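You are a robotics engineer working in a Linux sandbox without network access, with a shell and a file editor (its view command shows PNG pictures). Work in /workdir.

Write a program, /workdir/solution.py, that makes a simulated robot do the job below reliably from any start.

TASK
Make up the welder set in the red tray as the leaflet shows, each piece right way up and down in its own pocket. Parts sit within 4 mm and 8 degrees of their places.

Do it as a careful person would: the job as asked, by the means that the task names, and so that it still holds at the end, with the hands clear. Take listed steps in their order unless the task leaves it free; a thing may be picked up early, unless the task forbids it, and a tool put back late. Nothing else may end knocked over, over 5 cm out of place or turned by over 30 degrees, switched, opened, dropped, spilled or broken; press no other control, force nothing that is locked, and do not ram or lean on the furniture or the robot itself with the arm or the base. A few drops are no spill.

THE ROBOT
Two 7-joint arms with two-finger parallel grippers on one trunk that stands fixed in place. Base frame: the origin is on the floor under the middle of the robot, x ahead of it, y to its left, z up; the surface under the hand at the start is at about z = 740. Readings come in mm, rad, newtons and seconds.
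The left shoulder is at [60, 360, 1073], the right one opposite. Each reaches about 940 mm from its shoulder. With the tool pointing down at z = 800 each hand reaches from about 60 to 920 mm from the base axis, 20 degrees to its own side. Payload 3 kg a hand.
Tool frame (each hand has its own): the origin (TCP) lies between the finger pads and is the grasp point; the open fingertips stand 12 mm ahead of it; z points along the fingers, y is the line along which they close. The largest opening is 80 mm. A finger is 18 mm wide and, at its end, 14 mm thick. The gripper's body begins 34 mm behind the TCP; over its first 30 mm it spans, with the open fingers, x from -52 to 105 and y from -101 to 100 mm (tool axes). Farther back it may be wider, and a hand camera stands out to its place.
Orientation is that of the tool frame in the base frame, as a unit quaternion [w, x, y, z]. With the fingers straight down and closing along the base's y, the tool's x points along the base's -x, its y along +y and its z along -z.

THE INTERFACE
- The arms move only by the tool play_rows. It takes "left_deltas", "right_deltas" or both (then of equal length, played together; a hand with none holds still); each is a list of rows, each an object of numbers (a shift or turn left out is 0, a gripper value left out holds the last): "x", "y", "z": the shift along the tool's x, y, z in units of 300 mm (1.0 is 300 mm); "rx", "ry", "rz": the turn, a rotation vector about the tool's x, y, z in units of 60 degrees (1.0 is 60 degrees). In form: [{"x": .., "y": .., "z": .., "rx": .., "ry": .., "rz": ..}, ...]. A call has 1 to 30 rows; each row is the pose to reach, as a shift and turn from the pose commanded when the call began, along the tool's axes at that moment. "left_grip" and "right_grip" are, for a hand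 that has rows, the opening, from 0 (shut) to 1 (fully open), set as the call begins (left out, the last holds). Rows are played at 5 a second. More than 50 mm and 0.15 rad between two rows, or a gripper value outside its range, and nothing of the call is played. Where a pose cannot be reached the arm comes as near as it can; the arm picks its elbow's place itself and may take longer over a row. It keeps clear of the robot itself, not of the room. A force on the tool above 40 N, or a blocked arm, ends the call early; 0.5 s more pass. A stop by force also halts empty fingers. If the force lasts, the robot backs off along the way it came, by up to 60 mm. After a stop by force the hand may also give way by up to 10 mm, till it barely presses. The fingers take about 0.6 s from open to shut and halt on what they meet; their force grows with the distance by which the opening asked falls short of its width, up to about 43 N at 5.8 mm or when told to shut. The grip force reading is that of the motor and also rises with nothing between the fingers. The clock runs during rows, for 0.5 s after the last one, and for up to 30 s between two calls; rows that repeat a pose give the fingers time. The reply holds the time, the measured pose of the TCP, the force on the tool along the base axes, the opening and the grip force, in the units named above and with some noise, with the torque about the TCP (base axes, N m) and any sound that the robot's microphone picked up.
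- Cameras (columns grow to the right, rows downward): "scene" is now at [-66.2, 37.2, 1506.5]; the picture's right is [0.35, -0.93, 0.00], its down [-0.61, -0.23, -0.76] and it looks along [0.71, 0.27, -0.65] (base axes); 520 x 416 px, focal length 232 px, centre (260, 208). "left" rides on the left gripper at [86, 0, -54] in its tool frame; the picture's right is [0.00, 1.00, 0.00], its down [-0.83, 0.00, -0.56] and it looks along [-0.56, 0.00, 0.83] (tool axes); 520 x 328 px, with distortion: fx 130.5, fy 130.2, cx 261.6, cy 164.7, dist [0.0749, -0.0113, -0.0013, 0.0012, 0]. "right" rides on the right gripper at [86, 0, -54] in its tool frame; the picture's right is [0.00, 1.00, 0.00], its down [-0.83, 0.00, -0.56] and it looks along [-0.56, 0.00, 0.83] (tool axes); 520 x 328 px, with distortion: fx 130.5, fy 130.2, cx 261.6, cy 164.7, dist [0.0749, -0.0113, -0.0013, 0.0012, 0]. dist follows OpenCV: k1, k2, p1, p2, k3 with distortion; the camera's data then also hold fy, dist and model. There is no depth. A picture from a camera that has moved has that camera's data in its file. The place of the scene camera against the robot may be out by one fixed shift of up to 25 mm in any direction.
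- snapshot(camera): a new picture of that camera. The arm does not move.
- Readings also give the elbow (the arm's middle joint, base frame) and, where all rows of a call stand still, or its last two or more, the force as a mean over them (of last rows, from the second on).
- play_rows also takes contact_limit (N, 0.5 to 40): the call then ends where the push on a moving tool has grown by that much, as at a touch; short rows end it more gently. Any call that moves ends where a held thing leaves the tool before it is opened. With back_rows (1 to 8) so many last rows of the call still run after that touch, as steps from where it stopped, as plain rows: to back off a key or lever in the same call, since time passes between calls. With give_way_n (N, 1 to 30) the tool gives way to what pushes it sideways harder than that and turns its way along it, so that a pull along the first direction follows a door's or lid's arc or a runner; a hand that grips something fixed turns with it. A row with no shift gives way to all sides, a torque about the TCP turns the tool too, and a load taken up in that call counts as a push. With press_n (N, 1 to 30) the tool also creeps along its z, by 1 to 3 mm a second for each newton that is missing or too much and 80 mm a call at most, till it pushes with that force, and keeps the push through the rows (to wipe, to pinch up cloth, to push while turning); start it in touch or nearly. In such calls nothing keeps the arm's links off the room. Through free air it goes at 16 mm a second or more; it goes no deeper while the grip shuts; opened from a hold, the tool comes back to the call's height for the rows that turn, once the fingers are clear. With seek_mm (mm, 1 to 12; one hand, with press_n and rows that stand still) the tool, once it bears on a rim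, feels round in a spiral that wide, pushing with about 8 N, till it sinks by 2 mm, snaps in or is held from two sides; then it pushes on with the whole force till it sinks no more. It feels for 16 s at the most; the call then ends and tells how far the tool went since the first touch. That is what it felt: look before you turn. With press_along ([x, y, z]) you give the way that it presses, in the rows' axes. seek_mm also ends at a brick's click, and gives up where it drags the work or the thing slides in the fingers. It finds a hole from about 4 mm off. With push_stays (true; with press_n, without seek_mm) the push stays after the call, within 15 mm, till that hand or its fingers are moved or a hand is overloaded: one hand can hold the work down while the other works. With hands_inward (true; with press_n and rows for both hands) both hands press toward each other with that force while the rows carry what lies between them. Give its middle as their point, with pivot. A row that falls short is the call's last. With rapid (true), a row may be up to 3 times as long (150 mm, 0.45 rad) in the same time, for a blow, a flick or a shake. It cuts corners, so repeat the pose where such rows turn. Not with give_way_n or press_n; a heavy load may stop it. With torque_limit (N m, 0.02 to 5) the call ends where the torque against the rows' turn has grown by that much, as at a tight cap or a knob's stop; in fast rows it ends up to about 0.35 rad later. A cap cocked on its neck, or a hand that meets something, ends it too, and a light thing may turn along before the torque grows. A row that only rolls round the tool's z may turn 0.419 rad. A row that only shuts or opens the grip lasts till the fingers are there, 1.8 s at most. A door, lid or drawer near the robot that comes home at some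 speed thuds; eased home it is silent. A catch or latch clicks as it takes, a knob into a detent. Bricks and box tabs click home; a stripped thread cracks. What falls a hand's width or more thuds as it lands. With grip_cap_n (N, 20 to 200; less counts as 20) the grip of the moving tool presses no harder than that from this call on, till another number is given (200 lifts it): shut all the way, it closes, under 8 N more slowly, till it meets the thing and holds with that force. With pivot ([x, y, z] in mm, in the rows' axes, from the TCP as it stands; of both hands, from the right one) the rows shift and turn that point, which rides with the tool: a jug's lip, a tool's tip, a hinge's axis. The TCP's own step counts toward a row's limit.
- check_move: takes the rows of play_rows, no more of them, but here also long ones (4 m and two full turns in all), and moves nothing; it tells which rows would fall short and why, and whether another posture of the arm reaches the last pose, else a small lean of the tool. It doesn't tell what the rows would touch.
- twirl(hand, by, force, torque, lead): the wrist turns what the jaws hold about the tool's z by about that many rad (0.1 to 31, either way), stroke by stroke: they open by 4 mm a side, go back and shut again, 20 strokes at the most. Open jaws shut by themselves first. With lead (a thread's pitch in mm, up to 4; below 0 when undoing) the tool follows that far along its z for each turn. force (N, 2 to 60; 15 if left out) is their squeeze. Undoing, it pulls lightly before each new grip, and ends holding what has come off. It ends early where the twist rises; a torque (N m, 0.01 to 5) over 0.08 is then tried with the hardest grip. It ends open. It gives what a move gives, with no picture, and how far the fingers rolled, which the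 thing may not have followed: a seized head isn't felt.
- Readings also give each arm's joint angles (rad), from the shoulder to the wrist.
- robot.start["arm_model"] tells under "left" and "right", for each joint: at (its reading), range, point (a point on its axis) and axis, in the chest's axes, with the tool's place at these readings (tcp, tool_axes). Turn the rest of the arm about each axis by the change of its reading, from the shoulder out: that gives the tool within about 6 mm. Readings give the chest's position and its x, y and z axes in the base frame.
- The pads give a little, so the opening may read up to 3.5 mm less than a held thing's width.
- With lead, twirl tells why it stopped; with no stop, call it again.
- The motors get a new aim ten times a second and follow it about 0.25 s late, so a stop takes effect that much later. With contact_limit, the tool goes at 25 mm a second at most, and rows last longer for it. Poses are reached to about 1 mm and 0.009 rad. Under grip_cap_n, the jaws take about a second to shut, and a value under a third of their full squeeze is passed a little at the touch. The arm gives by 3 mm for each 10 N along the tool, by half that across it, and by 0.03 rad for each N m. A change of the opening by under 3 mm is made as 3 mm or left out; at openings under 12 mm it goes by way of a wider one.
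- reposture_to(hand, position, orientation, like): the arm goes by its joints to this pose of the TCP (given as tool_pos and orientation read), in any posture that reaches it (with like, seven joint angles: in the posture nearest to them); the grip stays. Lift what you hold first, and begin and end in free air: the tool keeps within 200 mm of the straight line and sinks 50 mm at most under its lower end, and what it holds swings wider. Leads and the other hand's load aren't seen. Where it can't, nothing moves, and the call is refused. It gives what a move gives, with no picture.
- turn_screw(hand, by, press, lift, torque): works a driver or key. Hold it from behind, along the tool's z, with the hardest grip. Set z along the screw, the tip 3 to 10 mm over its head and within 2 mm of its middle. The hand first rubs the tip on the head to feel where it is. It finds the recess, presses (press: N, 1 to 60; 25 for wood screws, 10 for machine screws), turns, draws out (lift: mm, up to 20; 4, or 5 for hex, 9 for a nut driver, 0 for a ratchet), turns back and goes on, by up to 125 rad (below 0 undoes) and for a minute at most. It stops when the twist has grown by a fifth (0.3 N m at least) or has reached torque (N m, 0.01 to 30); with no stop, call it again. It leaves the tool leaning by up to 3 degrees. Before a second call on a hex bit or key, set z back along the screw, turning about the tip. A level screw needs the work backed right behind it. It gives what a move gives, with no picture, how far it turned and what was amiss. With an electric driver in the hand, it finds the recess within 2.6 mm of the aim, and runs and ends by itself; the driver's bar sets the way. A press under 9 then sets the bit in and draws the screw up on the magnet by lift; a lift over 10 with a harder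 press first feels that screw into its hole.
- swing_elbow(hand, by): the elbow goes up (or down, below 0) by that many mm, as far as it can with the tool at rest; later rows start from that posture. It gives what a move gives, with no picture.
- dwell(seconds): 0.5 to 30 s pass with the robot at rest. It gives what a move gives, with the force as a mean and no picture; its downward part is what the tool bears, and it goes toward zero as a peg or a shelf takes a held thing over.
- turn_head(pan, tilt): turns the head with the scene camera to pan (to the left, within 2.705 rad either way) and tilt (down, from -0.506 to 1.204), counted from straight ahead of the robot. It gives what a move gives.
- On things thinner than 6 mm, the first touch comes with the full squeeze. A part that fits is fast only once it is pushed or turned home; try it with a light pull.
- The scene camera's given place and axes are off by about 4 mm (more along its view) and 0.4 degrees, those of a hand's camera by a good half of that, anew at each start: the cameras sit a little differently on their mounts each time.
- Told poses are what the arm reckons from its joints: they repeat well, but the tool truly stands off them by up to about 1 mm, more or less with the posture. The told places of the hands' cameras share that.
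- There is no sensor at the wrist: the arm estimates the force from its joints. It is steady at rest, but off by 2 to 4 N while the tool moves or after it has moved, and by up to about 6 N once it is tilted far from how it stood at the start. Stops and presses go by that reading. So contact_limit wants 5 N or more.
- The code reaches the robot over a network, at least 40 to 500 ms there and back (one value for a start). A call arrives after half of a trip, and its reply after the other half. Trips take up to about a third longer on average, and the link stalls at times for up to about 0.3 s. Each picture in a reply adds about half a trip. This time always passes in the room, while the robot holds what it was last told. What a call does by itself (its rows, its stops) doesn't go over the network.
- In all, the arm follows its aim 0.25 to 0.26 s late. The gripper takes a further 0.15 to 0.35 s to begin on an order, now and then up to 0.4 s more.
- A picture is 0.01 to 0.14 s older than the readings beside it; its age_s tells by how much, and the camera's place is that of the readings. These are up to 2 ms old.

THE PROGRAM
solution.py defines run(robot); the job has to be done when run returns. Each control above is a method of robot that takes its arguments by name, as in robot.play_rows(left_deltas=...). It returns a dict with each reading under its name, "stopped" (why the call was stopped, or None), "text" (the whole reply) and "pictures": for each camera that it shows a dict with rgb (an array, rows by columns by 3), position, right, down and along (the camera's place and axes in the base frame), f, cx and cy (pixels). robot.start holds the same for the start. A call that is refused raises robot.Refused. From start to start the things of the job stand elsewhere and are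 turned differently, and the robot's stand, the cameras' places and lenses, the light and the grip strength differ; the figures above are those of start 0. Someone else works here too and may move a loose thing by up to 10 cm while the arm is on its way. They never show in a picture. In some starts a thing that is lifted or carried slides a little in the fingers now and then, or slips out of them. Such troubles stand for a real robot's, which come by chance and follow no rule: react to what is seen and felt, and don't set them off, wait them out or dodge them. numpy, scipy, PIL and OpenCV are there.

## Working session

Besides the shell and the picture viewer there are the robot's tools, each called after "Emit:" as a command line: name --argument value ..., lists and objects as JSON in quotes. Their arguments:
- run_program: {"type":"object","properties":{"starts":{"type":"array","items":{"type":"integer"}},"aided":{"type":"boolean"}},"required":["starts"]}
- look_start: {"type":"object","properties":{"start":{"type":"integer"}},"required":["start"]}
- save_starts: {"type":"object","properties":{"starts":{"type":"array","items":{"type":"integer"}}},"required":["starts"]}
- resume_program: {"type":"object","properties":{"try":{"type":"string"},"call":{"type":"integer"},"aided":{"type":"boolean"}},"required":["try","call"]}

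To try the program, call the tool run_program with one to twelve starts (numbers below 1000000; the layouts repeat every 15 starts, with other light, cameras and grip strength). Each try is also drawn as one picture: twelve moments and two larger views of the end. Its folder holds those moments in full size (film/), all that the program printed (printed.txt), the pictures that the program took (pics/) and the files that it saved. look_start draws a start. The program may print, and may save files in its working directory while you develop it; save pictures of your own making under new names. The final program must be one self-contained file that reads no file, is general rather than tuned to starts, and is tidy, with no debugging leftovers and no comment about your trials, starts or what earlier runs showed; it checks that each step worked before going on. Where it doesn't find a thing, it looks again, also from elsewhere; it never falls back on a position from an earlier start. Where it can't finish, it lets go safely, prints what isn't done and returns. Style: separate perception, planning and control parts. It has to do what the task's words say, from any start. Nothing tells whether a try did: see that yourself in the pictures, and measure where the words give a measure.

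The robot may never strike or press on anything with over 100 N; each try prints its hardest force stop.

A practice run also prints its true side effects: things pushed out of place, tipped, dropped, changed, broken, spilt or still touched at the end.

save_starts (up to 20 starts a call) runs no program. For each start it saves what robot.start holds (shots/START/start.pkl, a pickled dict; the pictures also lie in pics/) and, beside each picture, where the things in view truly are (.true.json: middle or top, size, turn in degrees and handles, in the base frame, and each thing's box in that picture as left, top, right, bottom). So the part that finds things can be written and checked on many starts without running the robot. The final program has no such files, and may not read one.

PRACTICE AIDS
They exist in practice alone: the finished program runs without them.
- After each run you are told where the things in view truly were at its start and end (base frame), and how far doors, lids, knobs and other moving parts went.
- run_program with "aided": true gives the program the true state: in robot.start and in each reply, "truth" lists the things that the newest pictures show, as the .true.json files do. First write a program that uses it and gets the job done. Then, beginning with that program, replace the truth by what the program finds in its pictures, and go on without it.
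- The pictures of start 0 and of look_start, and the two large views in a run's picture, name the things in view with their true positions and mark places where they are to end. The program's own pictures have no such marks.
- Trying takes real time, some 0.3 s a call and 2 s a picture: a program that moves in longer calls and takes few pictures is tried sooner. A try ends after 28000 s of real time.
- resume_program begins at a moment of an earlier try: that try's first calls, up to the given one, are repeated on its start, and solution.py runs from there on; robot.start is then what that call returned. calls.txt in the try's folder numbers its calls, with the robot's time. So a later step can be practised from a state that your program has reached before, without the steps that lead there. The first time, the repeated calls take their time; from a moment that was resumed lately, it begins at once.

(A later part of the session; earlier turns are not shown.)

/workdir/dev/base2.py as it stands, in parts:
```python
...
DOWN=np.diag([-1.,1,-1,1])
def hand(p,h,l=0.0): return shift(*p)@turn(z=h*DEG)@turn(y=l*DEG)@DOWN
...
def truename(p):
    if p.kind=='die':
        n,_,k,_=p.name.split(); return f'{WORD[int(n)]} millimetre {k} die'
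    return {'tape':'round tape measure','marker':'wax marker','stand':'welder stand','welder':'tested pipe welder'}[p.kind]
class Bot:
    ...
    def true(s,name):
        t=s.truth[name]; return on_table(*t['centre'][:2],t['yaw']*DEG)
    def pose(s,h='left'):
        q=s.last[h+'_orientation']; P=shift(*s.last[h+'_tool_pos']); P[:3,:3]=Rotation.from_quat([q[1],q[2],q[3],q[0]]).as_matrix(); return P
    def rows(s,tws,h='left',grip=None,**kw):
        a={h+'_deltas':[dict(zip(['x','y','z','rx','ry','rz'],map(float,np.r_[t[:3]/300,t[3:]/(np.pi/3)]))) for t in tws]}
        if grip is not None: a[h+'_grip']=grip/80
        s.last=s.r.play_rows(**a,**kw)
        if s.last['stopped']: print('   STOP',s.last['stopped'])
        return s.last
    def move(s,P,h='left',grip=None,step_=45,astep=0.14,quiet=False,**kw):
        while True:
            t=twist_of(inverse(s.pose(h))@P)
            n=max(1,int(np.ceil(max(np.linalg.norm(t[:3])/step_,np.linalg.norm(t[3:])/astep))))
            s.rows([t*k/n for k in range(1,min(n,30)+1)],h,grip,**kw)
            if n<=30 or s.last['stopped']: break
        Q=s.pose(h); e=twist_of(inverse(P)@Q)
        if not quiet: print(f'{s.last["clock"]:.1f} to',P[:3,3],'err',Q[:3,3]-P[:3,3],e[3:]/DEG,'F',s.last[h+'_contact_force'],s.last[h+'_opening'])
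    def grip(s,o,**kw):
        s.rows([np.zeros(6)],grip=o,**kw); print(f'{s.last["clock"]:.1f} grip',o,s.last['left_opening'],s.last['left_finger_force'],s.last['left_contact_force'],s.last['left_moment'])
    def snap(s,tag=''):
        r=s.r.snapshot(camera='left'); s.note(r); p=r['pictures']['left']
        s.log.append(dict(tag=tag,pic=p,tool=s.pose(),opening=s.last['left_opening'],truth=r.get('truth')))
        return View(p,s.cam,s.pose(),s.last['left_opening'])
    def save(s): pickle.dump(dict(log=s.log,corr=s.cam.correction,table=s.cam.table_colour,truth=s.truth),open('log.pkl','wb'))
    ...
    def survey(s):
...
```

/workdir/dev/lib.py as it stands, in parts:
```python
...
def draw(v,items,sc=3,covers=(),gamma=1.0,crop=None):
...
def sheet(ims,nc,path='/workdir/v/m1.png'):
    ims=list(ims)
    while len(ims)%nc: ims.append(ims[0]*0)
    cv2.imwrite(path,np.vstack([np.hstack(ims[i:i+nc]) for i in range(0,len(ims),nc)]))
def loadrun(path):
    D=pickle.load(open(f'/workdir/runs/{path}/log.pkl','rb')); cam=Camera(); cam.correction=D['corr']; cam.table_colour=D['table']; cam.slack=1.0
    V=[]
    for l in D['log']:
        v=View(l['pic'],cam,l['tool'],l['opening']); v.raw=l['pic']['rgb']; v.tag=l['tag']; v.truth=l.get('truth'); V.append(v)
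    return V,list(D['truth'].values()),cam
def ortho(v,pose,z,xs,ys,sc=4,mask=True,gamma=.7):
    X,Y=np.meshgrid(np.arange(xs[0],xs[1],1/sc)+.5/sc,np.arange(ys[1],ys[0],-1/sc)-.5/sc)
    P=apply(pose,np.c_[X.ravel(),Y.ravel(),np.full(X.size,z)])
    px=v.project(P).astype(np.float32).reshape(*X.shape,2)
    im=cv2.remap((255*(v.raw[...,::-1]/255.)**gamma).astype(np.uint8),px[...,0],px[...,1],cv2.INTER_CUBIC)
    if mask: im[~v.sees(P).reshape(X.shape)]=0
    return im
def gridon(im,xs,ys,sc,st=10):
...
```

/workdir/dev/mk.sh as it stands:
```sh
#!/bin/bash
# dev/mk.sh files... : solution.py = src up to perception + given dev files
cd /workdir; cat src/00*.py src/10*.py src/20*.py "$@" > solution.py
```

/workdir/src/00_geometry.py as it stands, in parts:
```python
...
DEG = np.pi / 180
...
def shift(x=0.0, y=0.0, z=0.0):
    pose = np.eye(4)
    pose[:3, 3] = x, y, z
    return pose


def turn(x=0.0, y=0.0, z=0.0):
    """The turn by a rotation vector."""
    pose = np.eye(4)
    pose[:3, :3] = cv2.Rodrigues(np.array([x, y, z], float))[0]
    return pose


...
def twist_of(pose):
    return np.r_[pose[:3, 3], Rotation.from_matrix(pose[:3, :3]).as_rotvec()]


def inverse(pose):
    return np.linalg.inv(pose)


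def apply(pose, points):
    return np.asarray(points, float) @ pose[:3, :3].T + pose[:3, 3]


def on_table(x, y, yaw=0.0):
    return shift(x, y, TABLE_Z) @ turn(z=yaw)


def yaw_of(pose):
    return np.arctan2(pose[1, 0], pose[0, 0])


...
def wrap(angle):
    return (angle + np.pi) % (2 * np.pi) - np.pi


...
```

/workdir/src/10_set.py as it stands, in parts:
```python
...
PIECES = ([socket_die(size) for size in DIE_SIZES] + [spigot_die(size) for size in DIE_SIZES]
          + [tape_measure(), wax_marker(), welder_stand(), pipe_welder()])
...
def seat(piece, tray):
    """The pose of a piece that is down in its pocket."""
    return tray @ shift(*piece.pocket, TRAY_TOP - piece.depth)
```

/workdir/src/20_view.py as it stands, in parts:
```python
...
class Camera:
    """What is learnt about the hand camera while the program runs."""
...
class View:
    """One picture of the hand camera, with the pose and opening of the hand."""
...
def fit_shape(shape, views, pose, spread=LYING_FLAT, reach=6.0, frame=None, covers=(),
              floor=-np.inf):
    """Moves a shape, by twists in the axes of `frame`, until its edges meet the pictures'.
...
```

View /workdir/v/m1.png

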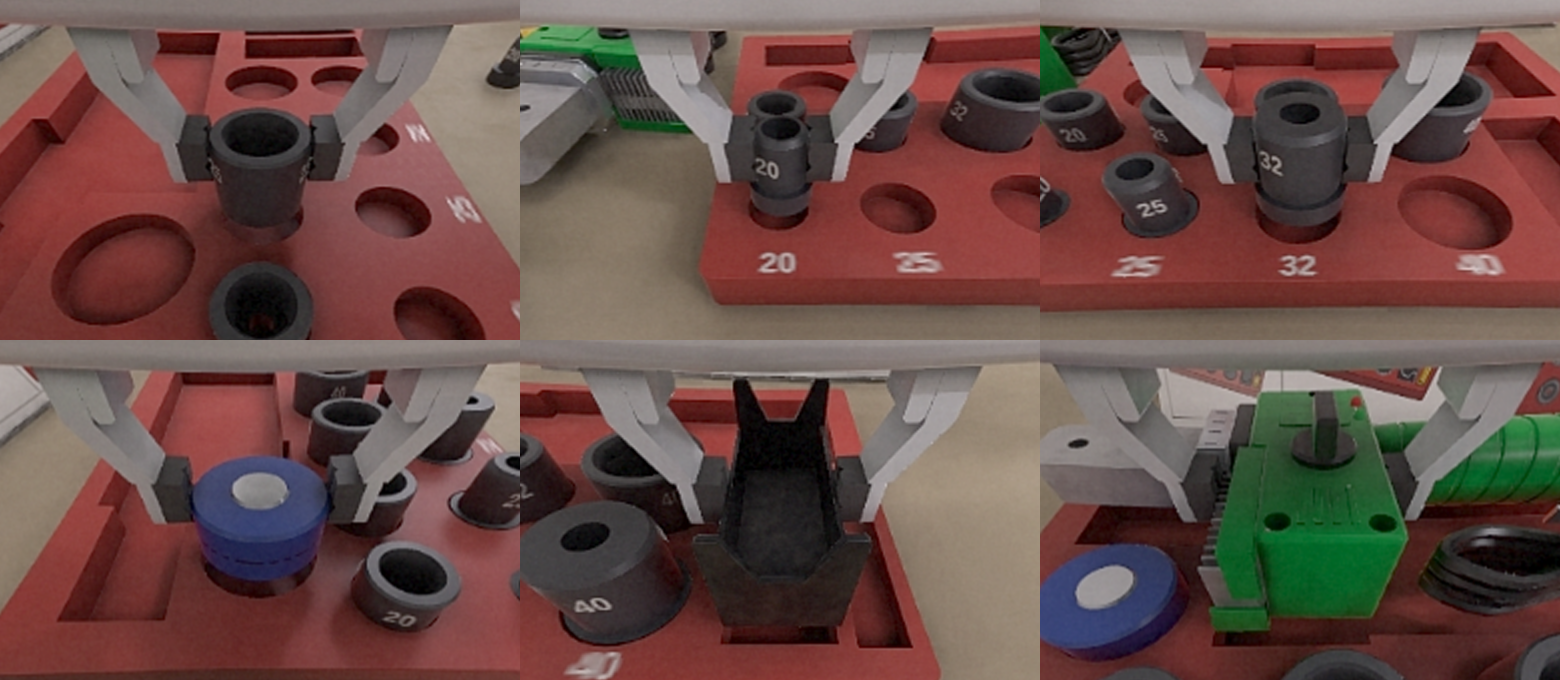

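```bash
cd /workdir
grep "^closed\|^lifted\|=====" runs/009_start13/printed.txt | cut -c1-110; grep -A3 "wax" runs/009_start13/printed.txt | head -5
cat > dev/e7.py <<'E'
def show(b,tag,P):
    Q=b.pose(); print(tag,f"{b.last['clock']:.1f}",Q[:3,3]-P[:3,3],twist_of(inverse(P)@Q)[3:]/DEG,b.last['left_contact_force'])
def run(robot):
    b=Bot(robot); b.survey(); tray=b.tray; tz=tray[2,3]
    print(b.last['left_joint angles'],b.last['left_elbow'])
    P=hand([560,380,850],0); b.move(P); v0=b.snap()
    M=inverse(b.pose())@v0.told
    def camshow():
        v=b.snap(); Q=v.told@inverse(M); print('    cam',Q[:3,3]-P[:3,3],twist_of(inverse(P)@Q)[3:]/DEG)
    for k in range(3): b.last=robot.dwell(seconds=.5); show(b,'dwell',P)
    camshow(); camshow()
    for k in range(4): b.rows([np.zeros(6)]); show(b,'zero',P)
    camshow()
    for s in (1,1,1,1,1,-1,-1,-1,-1,-1): b.rows([np.array([0,.4*s,0,0,0,0])]); show(b,f'y{s}',P)
    for s in (1,-1,1,-1): b.rows([np.array([0,0,20*s,0,0,0])]); show(b,f'z{s}',P)
    for s in (1,-1,1,-1): b.rows([np.array([0,0,4*k*s,0,0,0]) for k in range(1,6)]); show(b,f'slow z{s}',P)
    print(b.last['text'])
    b.last=robot.swing_elbow(hand='left',by=300); print('swing',b.last['left_joint angles'],b.last['left_elbow'],b.last['text'][:300]); show(b,'sw',P)
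    try:
      for i,off in ((3,(2,0)),(7,(0,2.5)),(10,(1.5,1.5)),(11,(1.5,-1.5))):
        piece=PIECES[i]; print('=====',piece.name)
        po=shift(z=tz-740)@b.true(truename(piece)); c=po[:3,3]; y=yaw_of(po)/DEG; ty=yaw_of(tray)/DEG
        h=0 if i<9 else (y+90+90)%180-90 if i==10 else y+90
        tip={'stand':12,'welder':22}.get(piece.kind,piece.depth+4)
        gp=apply(po,[-35,-10,0]) if i==11 else c
        b.move(shift(z=850-b.pose()[2,3])@b.pose(),quiet=True,grip=80)
        b.move(hand([gp[0],gp[1],850],h),quiet=True); b.move(hand([gp[0],gp[1],tz+piece.top+35],h),quiet=True)
        v=b.snap('hover '+piece.name); po=fit_shape(piece.shape,[v],po,reach=8).pose
        gp=apply(po,[-35,-10,0]) if i==11 else po[:3,3]
        if i>9: h+=np.degrees(wrap(yaw_of(po)-y*DEG))
        G=hand([gp[0],gp[1],tz+tip+12],h); b.move(shift(z=piece.top-tip+5)@G,quiet=True); b.move(G,contact_limit=8,quiet=True); b.grip(0)
        v=b.snap('closed '+piece.name); f=fit_shape(piece.shape,[v],po,reach=5); print('closed',twist_of(inverse(b.pose())@f.pose@inverse(po)@b.pose())*[1,1,1,57,57,57],f.score)
        held=inverse(b.pose())@f.pose; b.move(shift(z=70)@G,quiet=True); b.snap('lifted '+piece.name)
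        S=shift(*off,0)@seat(piece,tray); hp=ty+90
        if i<9: Q=hand(S[:3,3],hp); Q[:3,3]-=Q[:3,:3]@held[:3,3]
        else:
            Q=S@inverse(held)
            if abs(wrap(yaw_of(Q@DOWN)-hp*DEG))>1.5: S=S@turn(z=np.pi); Q=S@inverse(held)
        b.move(shift(z=b.pose()[2,3]-Q[2,3])@Q,quiet=True); b.move(shift(z=piece.depth+4)@Q); b.snap('over '+piece.name)
        b.move(shift(z=piece.depth-5)@Q,contact_limit=6); z=lambda:(b.pose()@held)[:3,3]-seat(piece,tray)[:3,3]
        print('touch',z(),b.last['clock'])
        b.rows([np.zeros(6)]*3,press_n=10,seek_mm=4); print('seek',z(),b.last['clock'],b.last['text'][:700])
        b.snap('in '+piece.name); b.grip(b.last['left_opening']+9); b.move(shift(z=50)@b.pose(),quiet=True); b.snap('after '+piece.name)
        print(b.last['left_joint angles'],b.last['left_elbow'])
    finally: b.save()
E
dev/mk.sh dev/base2.py dev/e7.py; python3 -c "import solution"
```

```text
===== 20 mm socket die
closed [-0.79 -0.6   0.83  0.16 -0.61 -0.11] 0.9314717835296 76
lifted [1.5, -0.2, 0.1] [-0.06, 0.25, -0.02] 30.7
===== 25 mm socket die
closed [-1.3  -0.73  0.94  0.08 -0.52  0.01] 0.8523975786992227 94
lifted [-1.0, -0.4, -2.5] [-0.06, 0.0, -0.17] 36.5
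===== 32 mm socket die
closed [-2.02 -0.12  1.01  0.23 -0.4   0.08] 0.8900342618745828 111
lifted [2.0, -0.9, -2.7] [-0.03, 0.32, -0.05] 42.9
===== 40 mm socket die
closed [-0.94 -0.48  0.28  0.24 -0.42 -0.31] 0.8697944241292 139
lifted [3.3, 0.7, -0.5] [-0.11, 0.37, -0.11] 51.9
===== 20 mm spigot die
closed [-1.78 -0.55  1.97 -0.13 -0.21 -0.01] 0.7290593096959604 48
lifted [3.5, 0.5, -0.8] [-0.13, 0.48, -0.01] 18.6
===== 25 mm spigot die
closed [-2.57 -0.99  1.44  0.19  0.05  0.  ] 0.8940397920246748 56
lifted [0.8, -1.3, -0.2] [0.08, 0.19, -0.06] 24.4
===== 32 mm spigot die
closed [-2.65 -0.83  1.58  0.18  0.34 -0.08] 0.7832238182002066 66
lifted [2.6, 0.4, 0.5] [-0.15, 0.34, -0.14] 31.6
===== 40 mm spigot die
closed [-1.8  -1.2   1.2   0.19  0.38 -0.09] 0.8794594853113511 79
lifted [1.4, 0.6, -0.5] [-0.11, 0.13, -0.08] 39.4
===== tape measure
closed [ 0.17 -0.43 -1.1   0.33  2.96 -0.02] 0.8042785107668933 100
lifted [2.0, 1.9, -1.7] [-0.3, 0.24, -0.06] 50.8
===== wax marker
closed [-1.08  0.06  1.54 -0.05  0.82 -0.1 ] 0.8204117221050454 72
lifted [0.3, 1.0, 0.1] [-0.19, 0.07, 0.02] 0.0
===== welder stand
closed [-1.03 -0.08  0.52  0.08 -0.51 -0.09] 0.794844096925769 125
lifted [1.8, 0.7, -2.2] [-0.1, 0.17, -0.03] 39.7
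===== pipe welder
closed [-0.64 -1.23  0.84  0.04  0.01 -0.06] 0.6856655314032356 194
lifted [2.3, -1.4, -5.2] [-0.02, 0.39, -0.06] 58.3
===== wax marker
fit [ 0.43 -1.67  0.  ] 0.8109860234230748 67
290.6 to [666.43 766.33 773.01] err [ -6.43 -22.63  72.49] [0.   0.26 1.88] F [0.7, 1.2, 0.2] 38.0
291.8 to [666.43 766.33 756.01] err [ -7.23 -22.03  79.99] [-0.25  0.26  1.88] F [1.2, 0.7, 0.9] 38.0
```

Emit:
run_program --starts '[13]' --aided true

```text
start 13: the program ran to its end; ended at 187 s after 128 calls; force stops 0; side effects: none; picture: runs/010_start13/film.png
truly, at the start (base frame, mm): moulded set tray middle [555.0, 380.0, 752.0], turned -86.0 degrees; twenty millimetre socket die middle [719.0, -38.0, 754.0], turned -110.0 degrees; twenty millimetre spigot die middle [329.0, 269.0, 755.0], turned 1.0 degrees; twenty-five millimetre socket die middle [678.0, 150.0, 755.0], turned -149.0 degrees; twenty-five millimetre spigot die middle [599.0, -27.0, 756.0], turned -67.0 degrees; thirty-two millimetre socket die middle [653.0, 46.0, 756.0], turned 163.0 degrees; thirty-two millimetre spigot die middle [448.0, 63.0, 757.0], turned -127.0 degrees; forty millimetre socket die middle [443.0, -24.0, 758.0], turned -87.0 degrees; forty millimetre spigot die middle [527.0, 93.0, 759.0], turned 41.0 degrees; tested pipe welder middle [620.0, 630.0, 768.0], turned 0.0 degrees; welder stand middle [533.0, 798.0, 759.0], turned 163.0 degrees; wax marker middle [666.0, 768.0, 748.0], turned 36.0 degrees; round tape measure middle [401.0, 647.0, 751.0], turned 126.0 degrees; ceramic spacer middle [500.0, -95.0, 752.0], turned -90.0 degrees; ceramic spacer middle [552.0, -95.0, 752.0], turned -90.0 degrees; short spacer middle [605.0, -80.0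, 747.0], turned -90.0 degrees
truly, at the end (base frame, mm): moulded set tray middle [554.0, 381.0, 752.0], turned -85.0 degrees; twenty millimetre socket die middle [719.0, -38.0, 754.0], turned -110.0 degrees; twenty millimetre spigot die middle [329.0, 269.0, 755.0], turned 1.0 degrees; twenty-five millimetre socket die middle [678.0, 150.0, 755.0], turned -149.0 degrees; twenty-five millimetre spigot die middle [599.0, -27.0, 756.0], turned -67.0 degrees; thirty-two millimetre socket die middle [653.0, 46.0, 756.0], turned 163.0 degrees; thirty-two millimetre spigot die middle [448.0, 63.0, 757.0], turned -127.0 degrees; forty millimetre socket die middle [531.0, 328.0, 770.0], turned -83.0 degrees; forty millimetre spigot die middle [471.0, 323.0, 773.0], turned 46.0 degrees; tested pipe welder middle [614.0, 386.0, 776.0], turned -85.0 degrees; welder stand middle [501.0, 264.0, 776.0], turned 95.0 degrees; wax marker middle [666.0, 768.0, 748.0], turned 36.0 degrees; round tape measure middle [401.0, 647.0, 751.0], turned 126.0 degrees; leaflet middle [879.0, 343.0, 873.0], turned -90.0 degrees; mounting flange middle [515.0, -655.0, 747.0], turned -90.0 degrees; heat shield middle [510.0, -225.0, 747.0], turned -90.0 degrees
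ft_orientation: [0.042, -0.039, 0.998, 0.0]
left_contact_force: [0.5, -0.8, -0.3]
left_mean force: [-0.22, -0.28, 5.69]
left_moment: [0.22, 0.02, 0.1]
left_opening: 39.7
left_finger_force: 38.4
left_joint angles: [0.216, 0.365, -0.016, 2.576, -0.112, 0.12, 0.391]
left_elbow: [245.8, 319.8, 1339.0]
right_tool_pos: [350.3, -450.0, 1100.1]
right_orientation: [0.0, -0.001, 1.0, -0.001]
right_contact_force: [0.0, 0.5, 0.7]
right_mean force: [-0.09, 1.72, 0.67]
right_moment: [-0.04, -0.09, -0.04]
right_opening: 80.0
right_finger_force: 0.1
right_joint angles: [0.199, -0.897, -0.412, 2.695, -0.332, 1.314, 0.017]
right_elbow: [-129.0, -432.0, 1329.
151.2 grip 48.7 48.7 0.1 [1.4, -1.7, -1.7] [0.16, 0.09, 0.06]
[0.197, 0.202, 0.009, 2.609, -0.091, 0.248, 0.37] [201.0, 331.1, 1366.0]
===== pipe welder
   STOP stopped in row 1 (left hand): the force on the tool changed by as much as was asked; the commanded pose now lies on the row's line, as far along as the tool got
163.7 grip 0 58.3 38.2 [0.8, -0.1, 1.9] [-0.14, 0.89, 0.21]
closed [-0.17  0.57 -0.   -0.    0.    0.03] 0.653292049356645
170.7 to [602.32 415.36 802.9 ] err [ 0.08 -0.36  0.2 ] [-0.01  0.07  0.07] F [-1.2, -0.6, -4.6] 58.3
   STOP stopped in row 1 (left hand): the force on the tool changed by as much as was asked; the commanded pose now lies on the row's line, as far along as the tool got
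172.4 to [602.32 415.36 793.9 ] err [-0.82  0.34  4.7 ] [-0.01  0.18  0.07] F [2.9, 0.2, -5.4] 58.3
touch [ 0.53 -1.18 15.66] 172.4
   STOP stopped in row 3 (left hand): it sank and bears again, or is held from two sides; the commanded pose is now the measured one
seek [-2.22  2.26  1.83] 183.3 clock: 183.3
left_tool_pos: [598.5, 418.8, 785.0]
left_orientation: [-0.007, -0.046, 0.999, 0.002]
left_contact_force: [3.3, -1.0, -4.1]
left_mean force: [0.51, -0.44, 1.64]
left_moment: [0.33, 0.44, 0.1]
left_opening: 58.3
left_finger_force: 37.4
left_joint angles: [-0.084, 0.503, -0.023, 2.22, 0.012, 0.433, -0.023]
left_elbow: [284.2, 380.8, 1310.0]
right_tool_pos: [350.4, -450.0, 1100.2]
right_orientation: [0.0, -0.001, 1.0, -0.001]
right_contact_force: [-0.7, 1.8, 0.9]
right_mean force: [-0.3, 1.58, 0.08]
right_moment: [-0.14, -0.12, -0.09]
right_opening: 80.0
right_finger_force: 0.1
right_joint angles: [0.197, -0.897, -0.412, 2.695, -0.33, 1.314, 0.016]
right_elbow: [-128.9, -431.0, 132
185.6 grip 67.3 67.3 0.1 [1.3, -1.5, 0.3] [0.08, 0.19, -0.06]
[-0.086, 0.384, -0.023, 2.238, 0.012, 0.534, -0.024] [254.0, 378.2, 1335.2]
```

```bash
cd /workdir && grep -v "^right_\|^left_j\|^left_el\|^left_or\|^chest\|^head" runs/010_start13/printed.txt | cut -c1-260 | head -120
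```

```text
corr [-0.33 -2.78 -1.89 -0.06  0.11  0.34] tray [554.79 379.05 739.42] -85.59110768396901
[-0.072, 0.393, 0.038, 2.183, -0.016, 0.567, -0.021] [257.2, 371.0, 1333.1]
42.8 to [560. 380. 850.] err [ 1.1 -0.3  0.1] [-0.34 -0.23  0.  ] F [1.4, 0.6, -0.8] 80.0
dwell 44.4 [ 1.  -0.3  0.1] [-0.34 -0.23  0.  ] [1.4, 0.7, -0.7]
dwell 45.8 [ 1.  -0.3  0.1] [-0.34 -0.23  0.  ] [1.5, 0.5, -1.0]
dwell 47.1 [ 1.  -0.3  0.1] [-0.34 -0.23  0.  ] [1.5, 0.5, -0.7]
    cam [ 1.01 -0.19  0.22] [-0.34 -0.24 -0.01]
    cam [ 1.01 -0.19  0.22] [-0.34 -0.24 -0.01]
zero 49.8 [0.6 0.8 0.5] [-0.34 -0.23  0.  ] [0.9, 0.5, -1.4]
zero 50.8 [-0.2  0.1  0.3] [-0.34 -0.23  0.  ] [1.9, 0.3, 0.6]
zero 51.7 [-0.2  0.1  0.3] [-0.34 -0.23  0.  ] [2.1, 0.3, 0.8]
zero 52.7 [-0.2  0.1  0.3] [-0.34 -0.23  0.  ] [2.0, 0.5, 0.7]
    cam [-0.2   0.39  0.21] [-0.35 -0.23  0.01]
y1 54.1 [-0.2  0.2  0.3] [-0.34 -0.23  0.  ] [1.9, 0.3, 0.7]
y1 55.2 [0.4 1.5 0.5] [-0.34 -0.23  0.  ] [1.1, 0.5, -0.9]
y1 56.2 [0.4 1.4 0.4] [-0.34 -0.23  0.  ] [0.9, 0.4, -0.7]
y1 57.2 [0.4 1.4 0.4] [-0.34 -0.23  0.  ] [1.1, 0.5, -0.8]
y1 58.2 [0.  2.5 0.4] [-0.34 -0.23  0.  ] [2.5, 1.1, 0.7]
y-1 59.2 [0.4 1.5 0.4] [-0.34 -0.23  0.  ] [1.7, 0.4, -0.6]
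y-1 60.1 [0.4 1.6 0.3] [-0.34 -0.23  0.  ] [1.8, 0.5, -0.7]
y-1 61.2 [0.4 1.6 0.4] [-0.34 -0.23  0.  ] [1.8, 0.6, -0.7]
y-1 62.2 [0.8 0.6 0.2] [-0.34 -0.23  0.  ] [1.5, 2.0, 0.2]
y-1 63.2 [-0.3  0.4  0.3] [-0.34 -0.23  0.  ] [2.6, 1.3, 0.0]
z1 64.2 [  0.7   0.1 -19.7] [-0.34 -0.23  0.  ] [1.6, -0.9, -2.0]
z-1 65.1 [-0.2  0.1 -0.4] [-0.34 -0.23  0.  ] [0.0, 0.1, -1.5]
z1 66.1 [  0.5   0.3 -19.4] [-0.34 -0.34  0.  ] [1.3, 1.0, -1.3]
z-1 67.1 [0.  0.5 0.1] [-0.34 -0.23  0.  ] [2.3, -0.2, -1.1]
slow z1 68.8 [  0.4   0.3 -19.7] [-0.34 -0.23  0.  ] [2.9, 0.6, -1.8]
slow z-1 70.6 [-0.1  0.5 -0.1] [-0.34 -0.23  0.  ] [1.6, -0.2, -1.6]
slow z1 72.5 [  0.4   0.4 -19.7] [-0.34 -0.23  0.  ] [1.2, 0.1, -0.5]
slow z-1 74.3 [ 0.3  0.6 -0.3] [-0.34 -0.23  0.  ] [1.2, 0.4, -0.8]
clock: 74.3
left_tool_pos: [560.3, 380.6, 849.7]
left_contact_force: [1.2, 0.4, -0.8]
left_moment: [-0.17, 0.2, -0.09]
left_opening: 80.0
left_finger_force: 0.1
left joints allow a turn about the tool's z of: [4.363, -2.793]
swing [-0.07, 0.257, 0.028, 2.4, -0.026, 0.482, -0.017] [220.0, 369.1, 1358.1] clock: 75.3
left_tool_pos: [560.4, 380.6, 849.8]
left_contact_force: [1.2, 0.4, -0.6]
left_moment: [-0.19, 0.18, -0.09]
left_opening: 80.0
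left_finger_force: 0.1
sw 75.3 [ 0.4  0.6 -0.2] [-0.34 -0.23  0.  ] [1.2, 0.4, -0.6]
===== 40 mm socket die
85.3 grip 0 51.9 38.3 [0.6, 0.4, 0.3] [-0.06, 0.08, 0.05]
closed [ 0.04 -0.35 -0.    0.01  0.01 -2.87] 0.761131035212759
90.9 to [534.14 326.23 795.  ] err [ 1.36 -0.43  0.3 ] [-0.23 -0.01 -0.06] F [1.0, 0.8, 0.3] 51.9
   STOP stopped in row 1 (left hand): the force on the tool changed by as much as was asked; the commanded pose now lies on the row's line, as far along as the tool got
92.7 to [534.14 326.23 786.  ] err [-0.84 -0.33  3.6 ] [-0.35  0.1  -0.06] F [0.3, -0.2, -0.7] 51.9
touch [ 1.1  -0.17 10.6 ] 92.7
   STOP stopped in row 3 (left hand): it sank and bears again, or is held from two sides; the commanded pose is now the measured one
seek [0.01 0.32 0.  ] 95.7 clock: 95.7
left_tool_pos: [532.1, 326.6, 779.0]
left_contact_force: [0.8, 0.2, 1.7]
left_mean force: [-0.3, -0.72, 4.79]
left_moment: [0.1, 0.13, 0.05]
left_opening: 51.9
left_finger_force: 38.0
97.5 grip 60.9 60.9 0.1 [1.2, -0.6, 1.5] [0.01, 0.17, 0.05]
[0.003, 0.255, 0.061, 2.489, -0.033, 0.396, 0.164] [219.0, 353.9, 1358.1]
===== 40 mm spigot die
108.7 grip 0 39.4 38.4 [1.4, 0.7, -1.1] [-0.16, 0.27, 0.14]
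closed [ -0.13  -0.44  -0.    -0.     0.03 -14.65] 0.6048266402993556
115.4 to [471.57 323.76 793.3 ] err [-0.67  1.74  1.  ] [-0.34 -0.01  0.17] F [0.7, -0.6, -2.1] 39.4
   STOP stopped in row 1 (left hand): the force on the tool changed by as much as was asked; the commanded pose now lies on the row's line, as far along as the tool got
117.2 to [471.57 323.76 784.3 ] err [0.23 0.14 5.  ] [-0.23 -0.01 -0.29] F [1.4, 0.1, -1.2] 39.4
touch [ 0.23  2.75 10.  ] 117.2
   STOP stopped in row 3 (left hand): it sank and bears again, or is held from two sides; the commanded pose is now the measured one
seek [ 0.58  1.84 -0.1 ] 120.9 clock: 120.9
left_tool_pos: [472.2, 323.2, 779.2]
left_contact_force: [1.3, -1.5, -2.1]
left_mean force: [0.69, -1.29, 4.43]
left_moment: [0.0, 0.14, 0.12]
left_opening: 39.4
left_finger_force: 37.8
122.7 grip 48.4 48.4 0.0 [1.3, -0.5, -1.5] [0.0, 0.15, 0.14]
[0.012, 0.14, 0.072, 2.679, -0.023, 0.325, 0.185] [185.1, 353.2, 1375.0]
===== welder stand
135.5 grip 0 39.7 38.2 [0.3, -2.2, 3.4] [-0.26, 0.22, 0.02]
closed [-0.41 -0.26 -0.   -0.   -0.    0.05] 0.7497303679223576
143.3 to [502.78 264.51 791.  ] err [-0.58  0.09 -0.3 ] [0.11 0.12 0.17] F [1.6, -0.6, -2.1] 39.7
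   STOP stopped in row 1 (left hand): the force on the tool changed by as much as was asked; the commanded pose now lies on the row's line, as far along as the tool got
145.1 to [502.78 264.51 782.  ] err [-0.18 -0.61  4.7 ] [-0.01  0.23  0.06] F [0.6, -2.3, -1.9] 39.7
touch [ 1.22  0.89 13.7 ] 145.1
   STOP stopped in row 3 (left hand): it sank and bears again, or is held from two sides; the commanded pose is now the measured one
seek [1.5  1.07 6.71] 149.0 clock: 149.0
left_tool_pos: [500.8, 264.0, 779.6]
left_contact_force: [0.5, -0.8, -0.3]
left_mean force: [-0.22, -0.28, 5.69]
left_moment: [0.22, 0.02, 0.1]
left_opening: 39.7
left_finger_force: 38.4
151.2 grip 48.7 48.7 0.1 [1.4, -1.7, -1.7] [0.16, 0.09, 0.06]
[0.197, 0.202, 0.009, 2.609, -0.091, 0.248, 0.37] [201.0, 331.1, 1366.0]
===== pipe welder
   STOP stopped in row 1 (left hand): the force on the tool changed by as much as was asked; the commanded pose now lies on the row's line, as far along as the tool got
163.7 grip 0 58.3 38.2 [0.8, -0.1, 1.9] [-0.14, 0.89, 0.21]
closed [-0.17  0.57 -0.   -0.    0.    0.03] 0.653292049356645
170.7 to [602.32 415.36 802.9 ] err [ 0.08 -0.36  0.2 ] [-0.01  0.07  0.07] F [-1.2, -0.6, -4.6] 58.3
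   STOP stopped in row 1 (left hand): the force on the tool changed by as much as was asked; the commanded pose now lies on the row's line, as far along as the tool got
172.4 to [602.32 415.36 793.9 ] err [-0.82  0.34  4.7 ] [-0.01  0.18  0.07] F [2.9, 0.2, -5.4] 58.3
touch [ 0.53 -1.18 15.66] 172.4
   STOP stopped in row 3 (left hand): it sank and bears again, or is held from two sides; the commanded pose is now the measured one
seek [-2.22  2.26  1.83] 183.3 clock: 183.3
left_tool_pos: [598.5, 418.8, 785.0]
left_contact_force: [3.3, -1.0, -4.1]
left_mean force: [0.51, -0.44, 1.64]
left_moment: [0.33, 0.44, 0.1]
left_opening: 58.3
left_finger_force: 37.4
185.6 grip 67.3 67.3 0.1 [1.3, -1.5, 0.3] [0.08, 0.19, -0.06]
[-0.086, 0.384, -0.023, 2.238, 0.012, 0.534, -0.024] [254.0, 378.2, 1335.2]
```

```bash
cd /workdir && python3 - <<'E'
exec(open('/workdir/dev/lib.py').read())
V,T,cam=loadrun('010_start13')
tray=on_table(554.79,379.05,-85.59*DEG)@shift(z=-.58)
ims=[]
for v in V:
    if v.tag=='tray' or v.tag.startswith('after welder') or v.tag.startswith('in welder') or v.tag.startswith('over welder'):
        ims.append(draw(v,[],3,gamma=.7,crop=(apply(tray,[125,-62,20]),170,150)))
sheet(ims,3)
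E
```

```text
(no output)
```

View /workdir/v/m1.png

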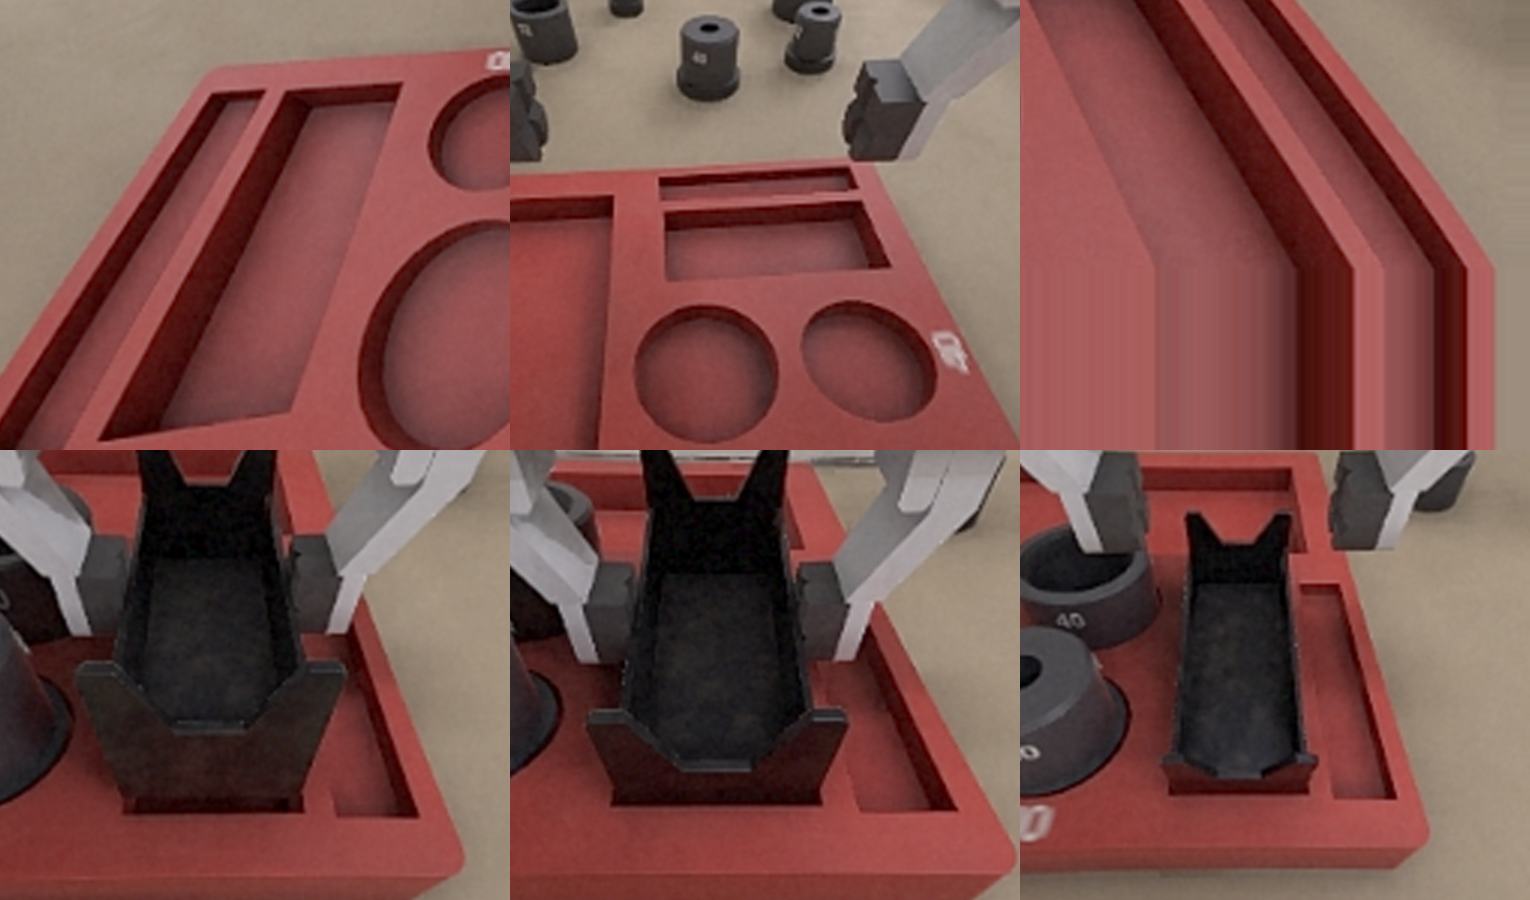

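```bash
cd /workdir
cat > dev/e8.py <<'E'
def run(robot):
    b=Bot(robot); L=[]
    def shot():
        r=robot.snapshot(camera='right'); L.append((r['pictures']['right'],b.pose('left'),b.pose('right')))
    def pose(p,z,x):
        z=np.array(z,float); z/=np.linalg.norm(z); x=np.array(x,float); x-=z*(x@z); x/=np.linalg.norm(x)
        P=shift(*p); P[:3,:3]=np.c_[x,np.cross(z,x),z]; return P
    b.move(hand([450,-200,1100],0),'right'); b.move(hand([450,250,1100],0))
    b.move(pose([480,-90,1100],[0,.83,-.56],[-1,0,0]),'right')
    b.move(pose([480,-70,1100],[-.3,1,0],[-1,0,0]),'right')
    for h in (0,-45,-90,-135,-180):
        b.move(hand([480,120,1040],h)); shot()
    b.move(hand([480,120,1040],-90));b.move(hand([480,150,1040],0))
    b.move(pose([430,80,1080],[0,-1,-1],[-1,0,0])); shot()
    b.move(pose([420,60,1100],[0,-1,0],[-1,0,0])); shot()
    b.move(pose([420,60,1100],[0,-1,0],[-1,0,1])); shot()
    pickle.dump(L,open('log.pkl','wb'))
E
dev/mk.sh dev/base2.py dev/e8.py; python3 -c "import solution"
```

```text
(no output)
```

Emit:
run_program --starts '[13]' --aided true

```text
start 13: the program ran to its end; ended at 35 s after 22 calls; force stops 0; side effects: none; picture: runs/011_start13/film.png
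truly, at the start (base frame, mm): moulded set tray middle [555.0, 380.0, 752.0], turned -86.0 degrees; twenty millimetre socket die middle [719.0, -38.0, 754.0], turned -110.0 degrees; twenty millimetre spigot die middle [329.0, 269.0, 755.0], turned 1.0 degrees; twenty-five millimetre socket die middle [678.0, 150.0, 755.0], turned -149.0 degrees; twenty-five millimetre spigot die middle [599.0, -27.0, 756.0], turned -67.0 degrees; thirty-two millimetre socket die middle [653.0, 46.0, 756.0], turned 163.0 degrees; thirty-two millimetre spigot die middle [448.0, 63.0, 757.0], turned -127.0 degrees; forty millimetre socket die middle [443.0, -24.0, 758.0], turned -87.0 degrees; forty millimetre spigot die middle [527.0, 93.0, 759.0], turned 41.0 degrees; tested pipe welder middle [620.0, 630.0, 768.0], turned 0.0 degrees; welder stand middle [533.0, 798.0, 759.0], turned 163.0 degrees; wax marker middle [666.0, 768.0, 748.0], turned 36.0 degrees; round tape measure middle [401.0, 647.0, 751.0], turned 126.0 degrees; ceramic spacer middle [500.0, -95.0, 752.0], turned -90.0 degrees; ceramic spacer middle [552.0, -95.0, 752.0], turned -90.0 degrees; short spacer middle [605.0, -80.0, 747.0], turned -90.0 degrees
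truly, at the end (base frame, mm): moulded set tray middle [555.0, 380.0, 752.0], turned -86.0 degrees; twenty millimetre socket die middle [719.0, -38.0, 754.0], turned -110.0 degrees; twenty millimetre spigot die middle [329.0, 269.0, 755.0], turned 1.0 degrees; twenty-five millimetre socket die middle [678.0, 150.0, 755.0], turned -149.0 degrees; twenty-five millimetre spigot die middle [599.0, -27.0, 756.0], turned -67.0 degrees; thirty-two millimetre socket die middle [653.0, 46.0, 756.0], turned 163.0 degrees; thirty-two millimetre spigot die middle [448.0, 63.0, 757.0], turned -127.0 degrees; forty millimetre socket die middle [443.0, -24.0, 758.0], turned -87.0 degrees; forty millimetre spigot die middle [527.0, 93.0, 759.0], turned 41.0 degrees; tested pipe welder middle [620.0, 630.0, 768.0], turned 0.0 degrees; welder stand middle [533.0, 798.0, 759.0], turned 163.0 degrees; wax marker middle [666.0, 768.0, 748.0], turned 36.0 degrees; round tape measure middle [401.0, 647.0, 751.0], turned 126.0 degrees; ceramic spacer middle [500.0, -95.0, 752.0], turned -90.0 degrees; ceramic spacer middle [552.0, -95.0, 752.0], turned -90.0 degrees; large heating plate middle [585.0, -225.0, 805.0], turned -90.0 degrees
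2.7 to [ 450. -200. 1100.] err [ 0.1  0.3 -0.2] [ 0.11  0.   -0.11] F [-0.1, 0.3, 0.3] 80.0
4.7 to [ 450.  250. 1100.] err [-0.3 -0.5 -0.5] [-0.23  0.11 -0.11] F [0.6, 1.3, -1.2] 80.0
6.8 to [ 480.  -90. 1100.] err [ 0.6 -0.2  0.6] [ 0.04 -0.15  0.05] F [-0.1, 1.8, 1.3] 80.0
9.3 to [ 480.  -70. 1100.] err [-0.6 -1.4 -0.6] [ 0.09 -0.19 -0.07] F [-0.2, 1.5, 1.1] 80.0
11.0 to [ 480.  120. 1040.] err [-0.2 -0.4  0.2] [-0.23  0.11 -0.11] F [1.1, 0.1, -0.5] 80.0
13.3 to [ 480.  120. 1040.] err [0.6 0.5 0.6] [ 0.11 -0.04  0.54] F [2.8, -0.1, 0.8] 80.0
15.8 to [ 480.  120. 1040.] err [ 0.2 -0.2 -0.6] [ 0.16  0.   -0.08] F [1.2, 0.5, -0.7] 80.0
18.1 to [ 480.  120. 1040.] err [-0.6  0.   0.3] [-0.32 -0.13 -0.18] F [1.1, 0.1, 0.4] 80.0
20.5 to [ 480.  120. 1040.] err [ 0.5  0.2 -0.1] [0.11 0.11 0.  ] F [2.1, -1.2, -0.7] 80.0
24.1 to [ 480.  120. 1040.] err [ 0.3 -0.1  0.4] [ 0.08  0.24 -0.16] F [0.6, -1.3, -0.3] 80.0
27.3 to [ 480.  150. 1040.] err [-0.7  0.2 -0.2] [ 0.23 -0.11 -0.11] F [1.8, 1.4, 0.0] 80.0
29.3 to [ 430.   80. 1080.] err [-0.1 -0.4  0.2] [-0.08 -0.19 -0.17] F [2.1, 0.8, -1.9] 80.0
31.8 to [ 420.   60. 1100.] err [ 0.   0.  -1.2] [0.32 0.32 0.  ] F [5.3, 0.5, -3.5] 80.0
34.1 to [ 420.   60. 1100.] err [ 0.1 -0.1  0.2] [-0.24 -0.27 -0.23] F [5.2, -0.6, -2.6] 80.0
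```

```bash
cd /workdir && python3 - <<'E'
exec(open('/workdir/dev/lib.py').read())
L=pickle.load(open('runs/011_start13/log.pkl','rb'))
cam=Camera(); ims=[]
def sil(k,plane,xs,ys):
    p,tl,tr=L[k]; v=View(p,cam,tr,80); v.raw=p['rgb']
    return gridon(ortho(v,tl@plane,0,xs,ys,2,mask=False),xs,ys,2,20)
YZ=np.eye(4); YZ[:3,:3]=np.array([[0,1,0],[0,0,-1],[-1,0,0]]).T
XZ=np.eye(4); XZ[:3,:3]=np.array([[1,0,0],[0,0,-1],[0,1,0]]).T
ims=[sil(0,XZ,(-130,130),(-30,260)),sil(4,XZ,(-130,130),(-30,260)),sil(2,YZ,(-130,130),(-30,260)),
 sil(5,shift(z=-45),(-130,130),(-145,145)),sil(6,shift(z=-45),(-130,130),(-145,145)),sil(7,shift(z=-45),(-130,130),(-145,145))]
sheet(ims,3)
E
```

```text
(no output)
```

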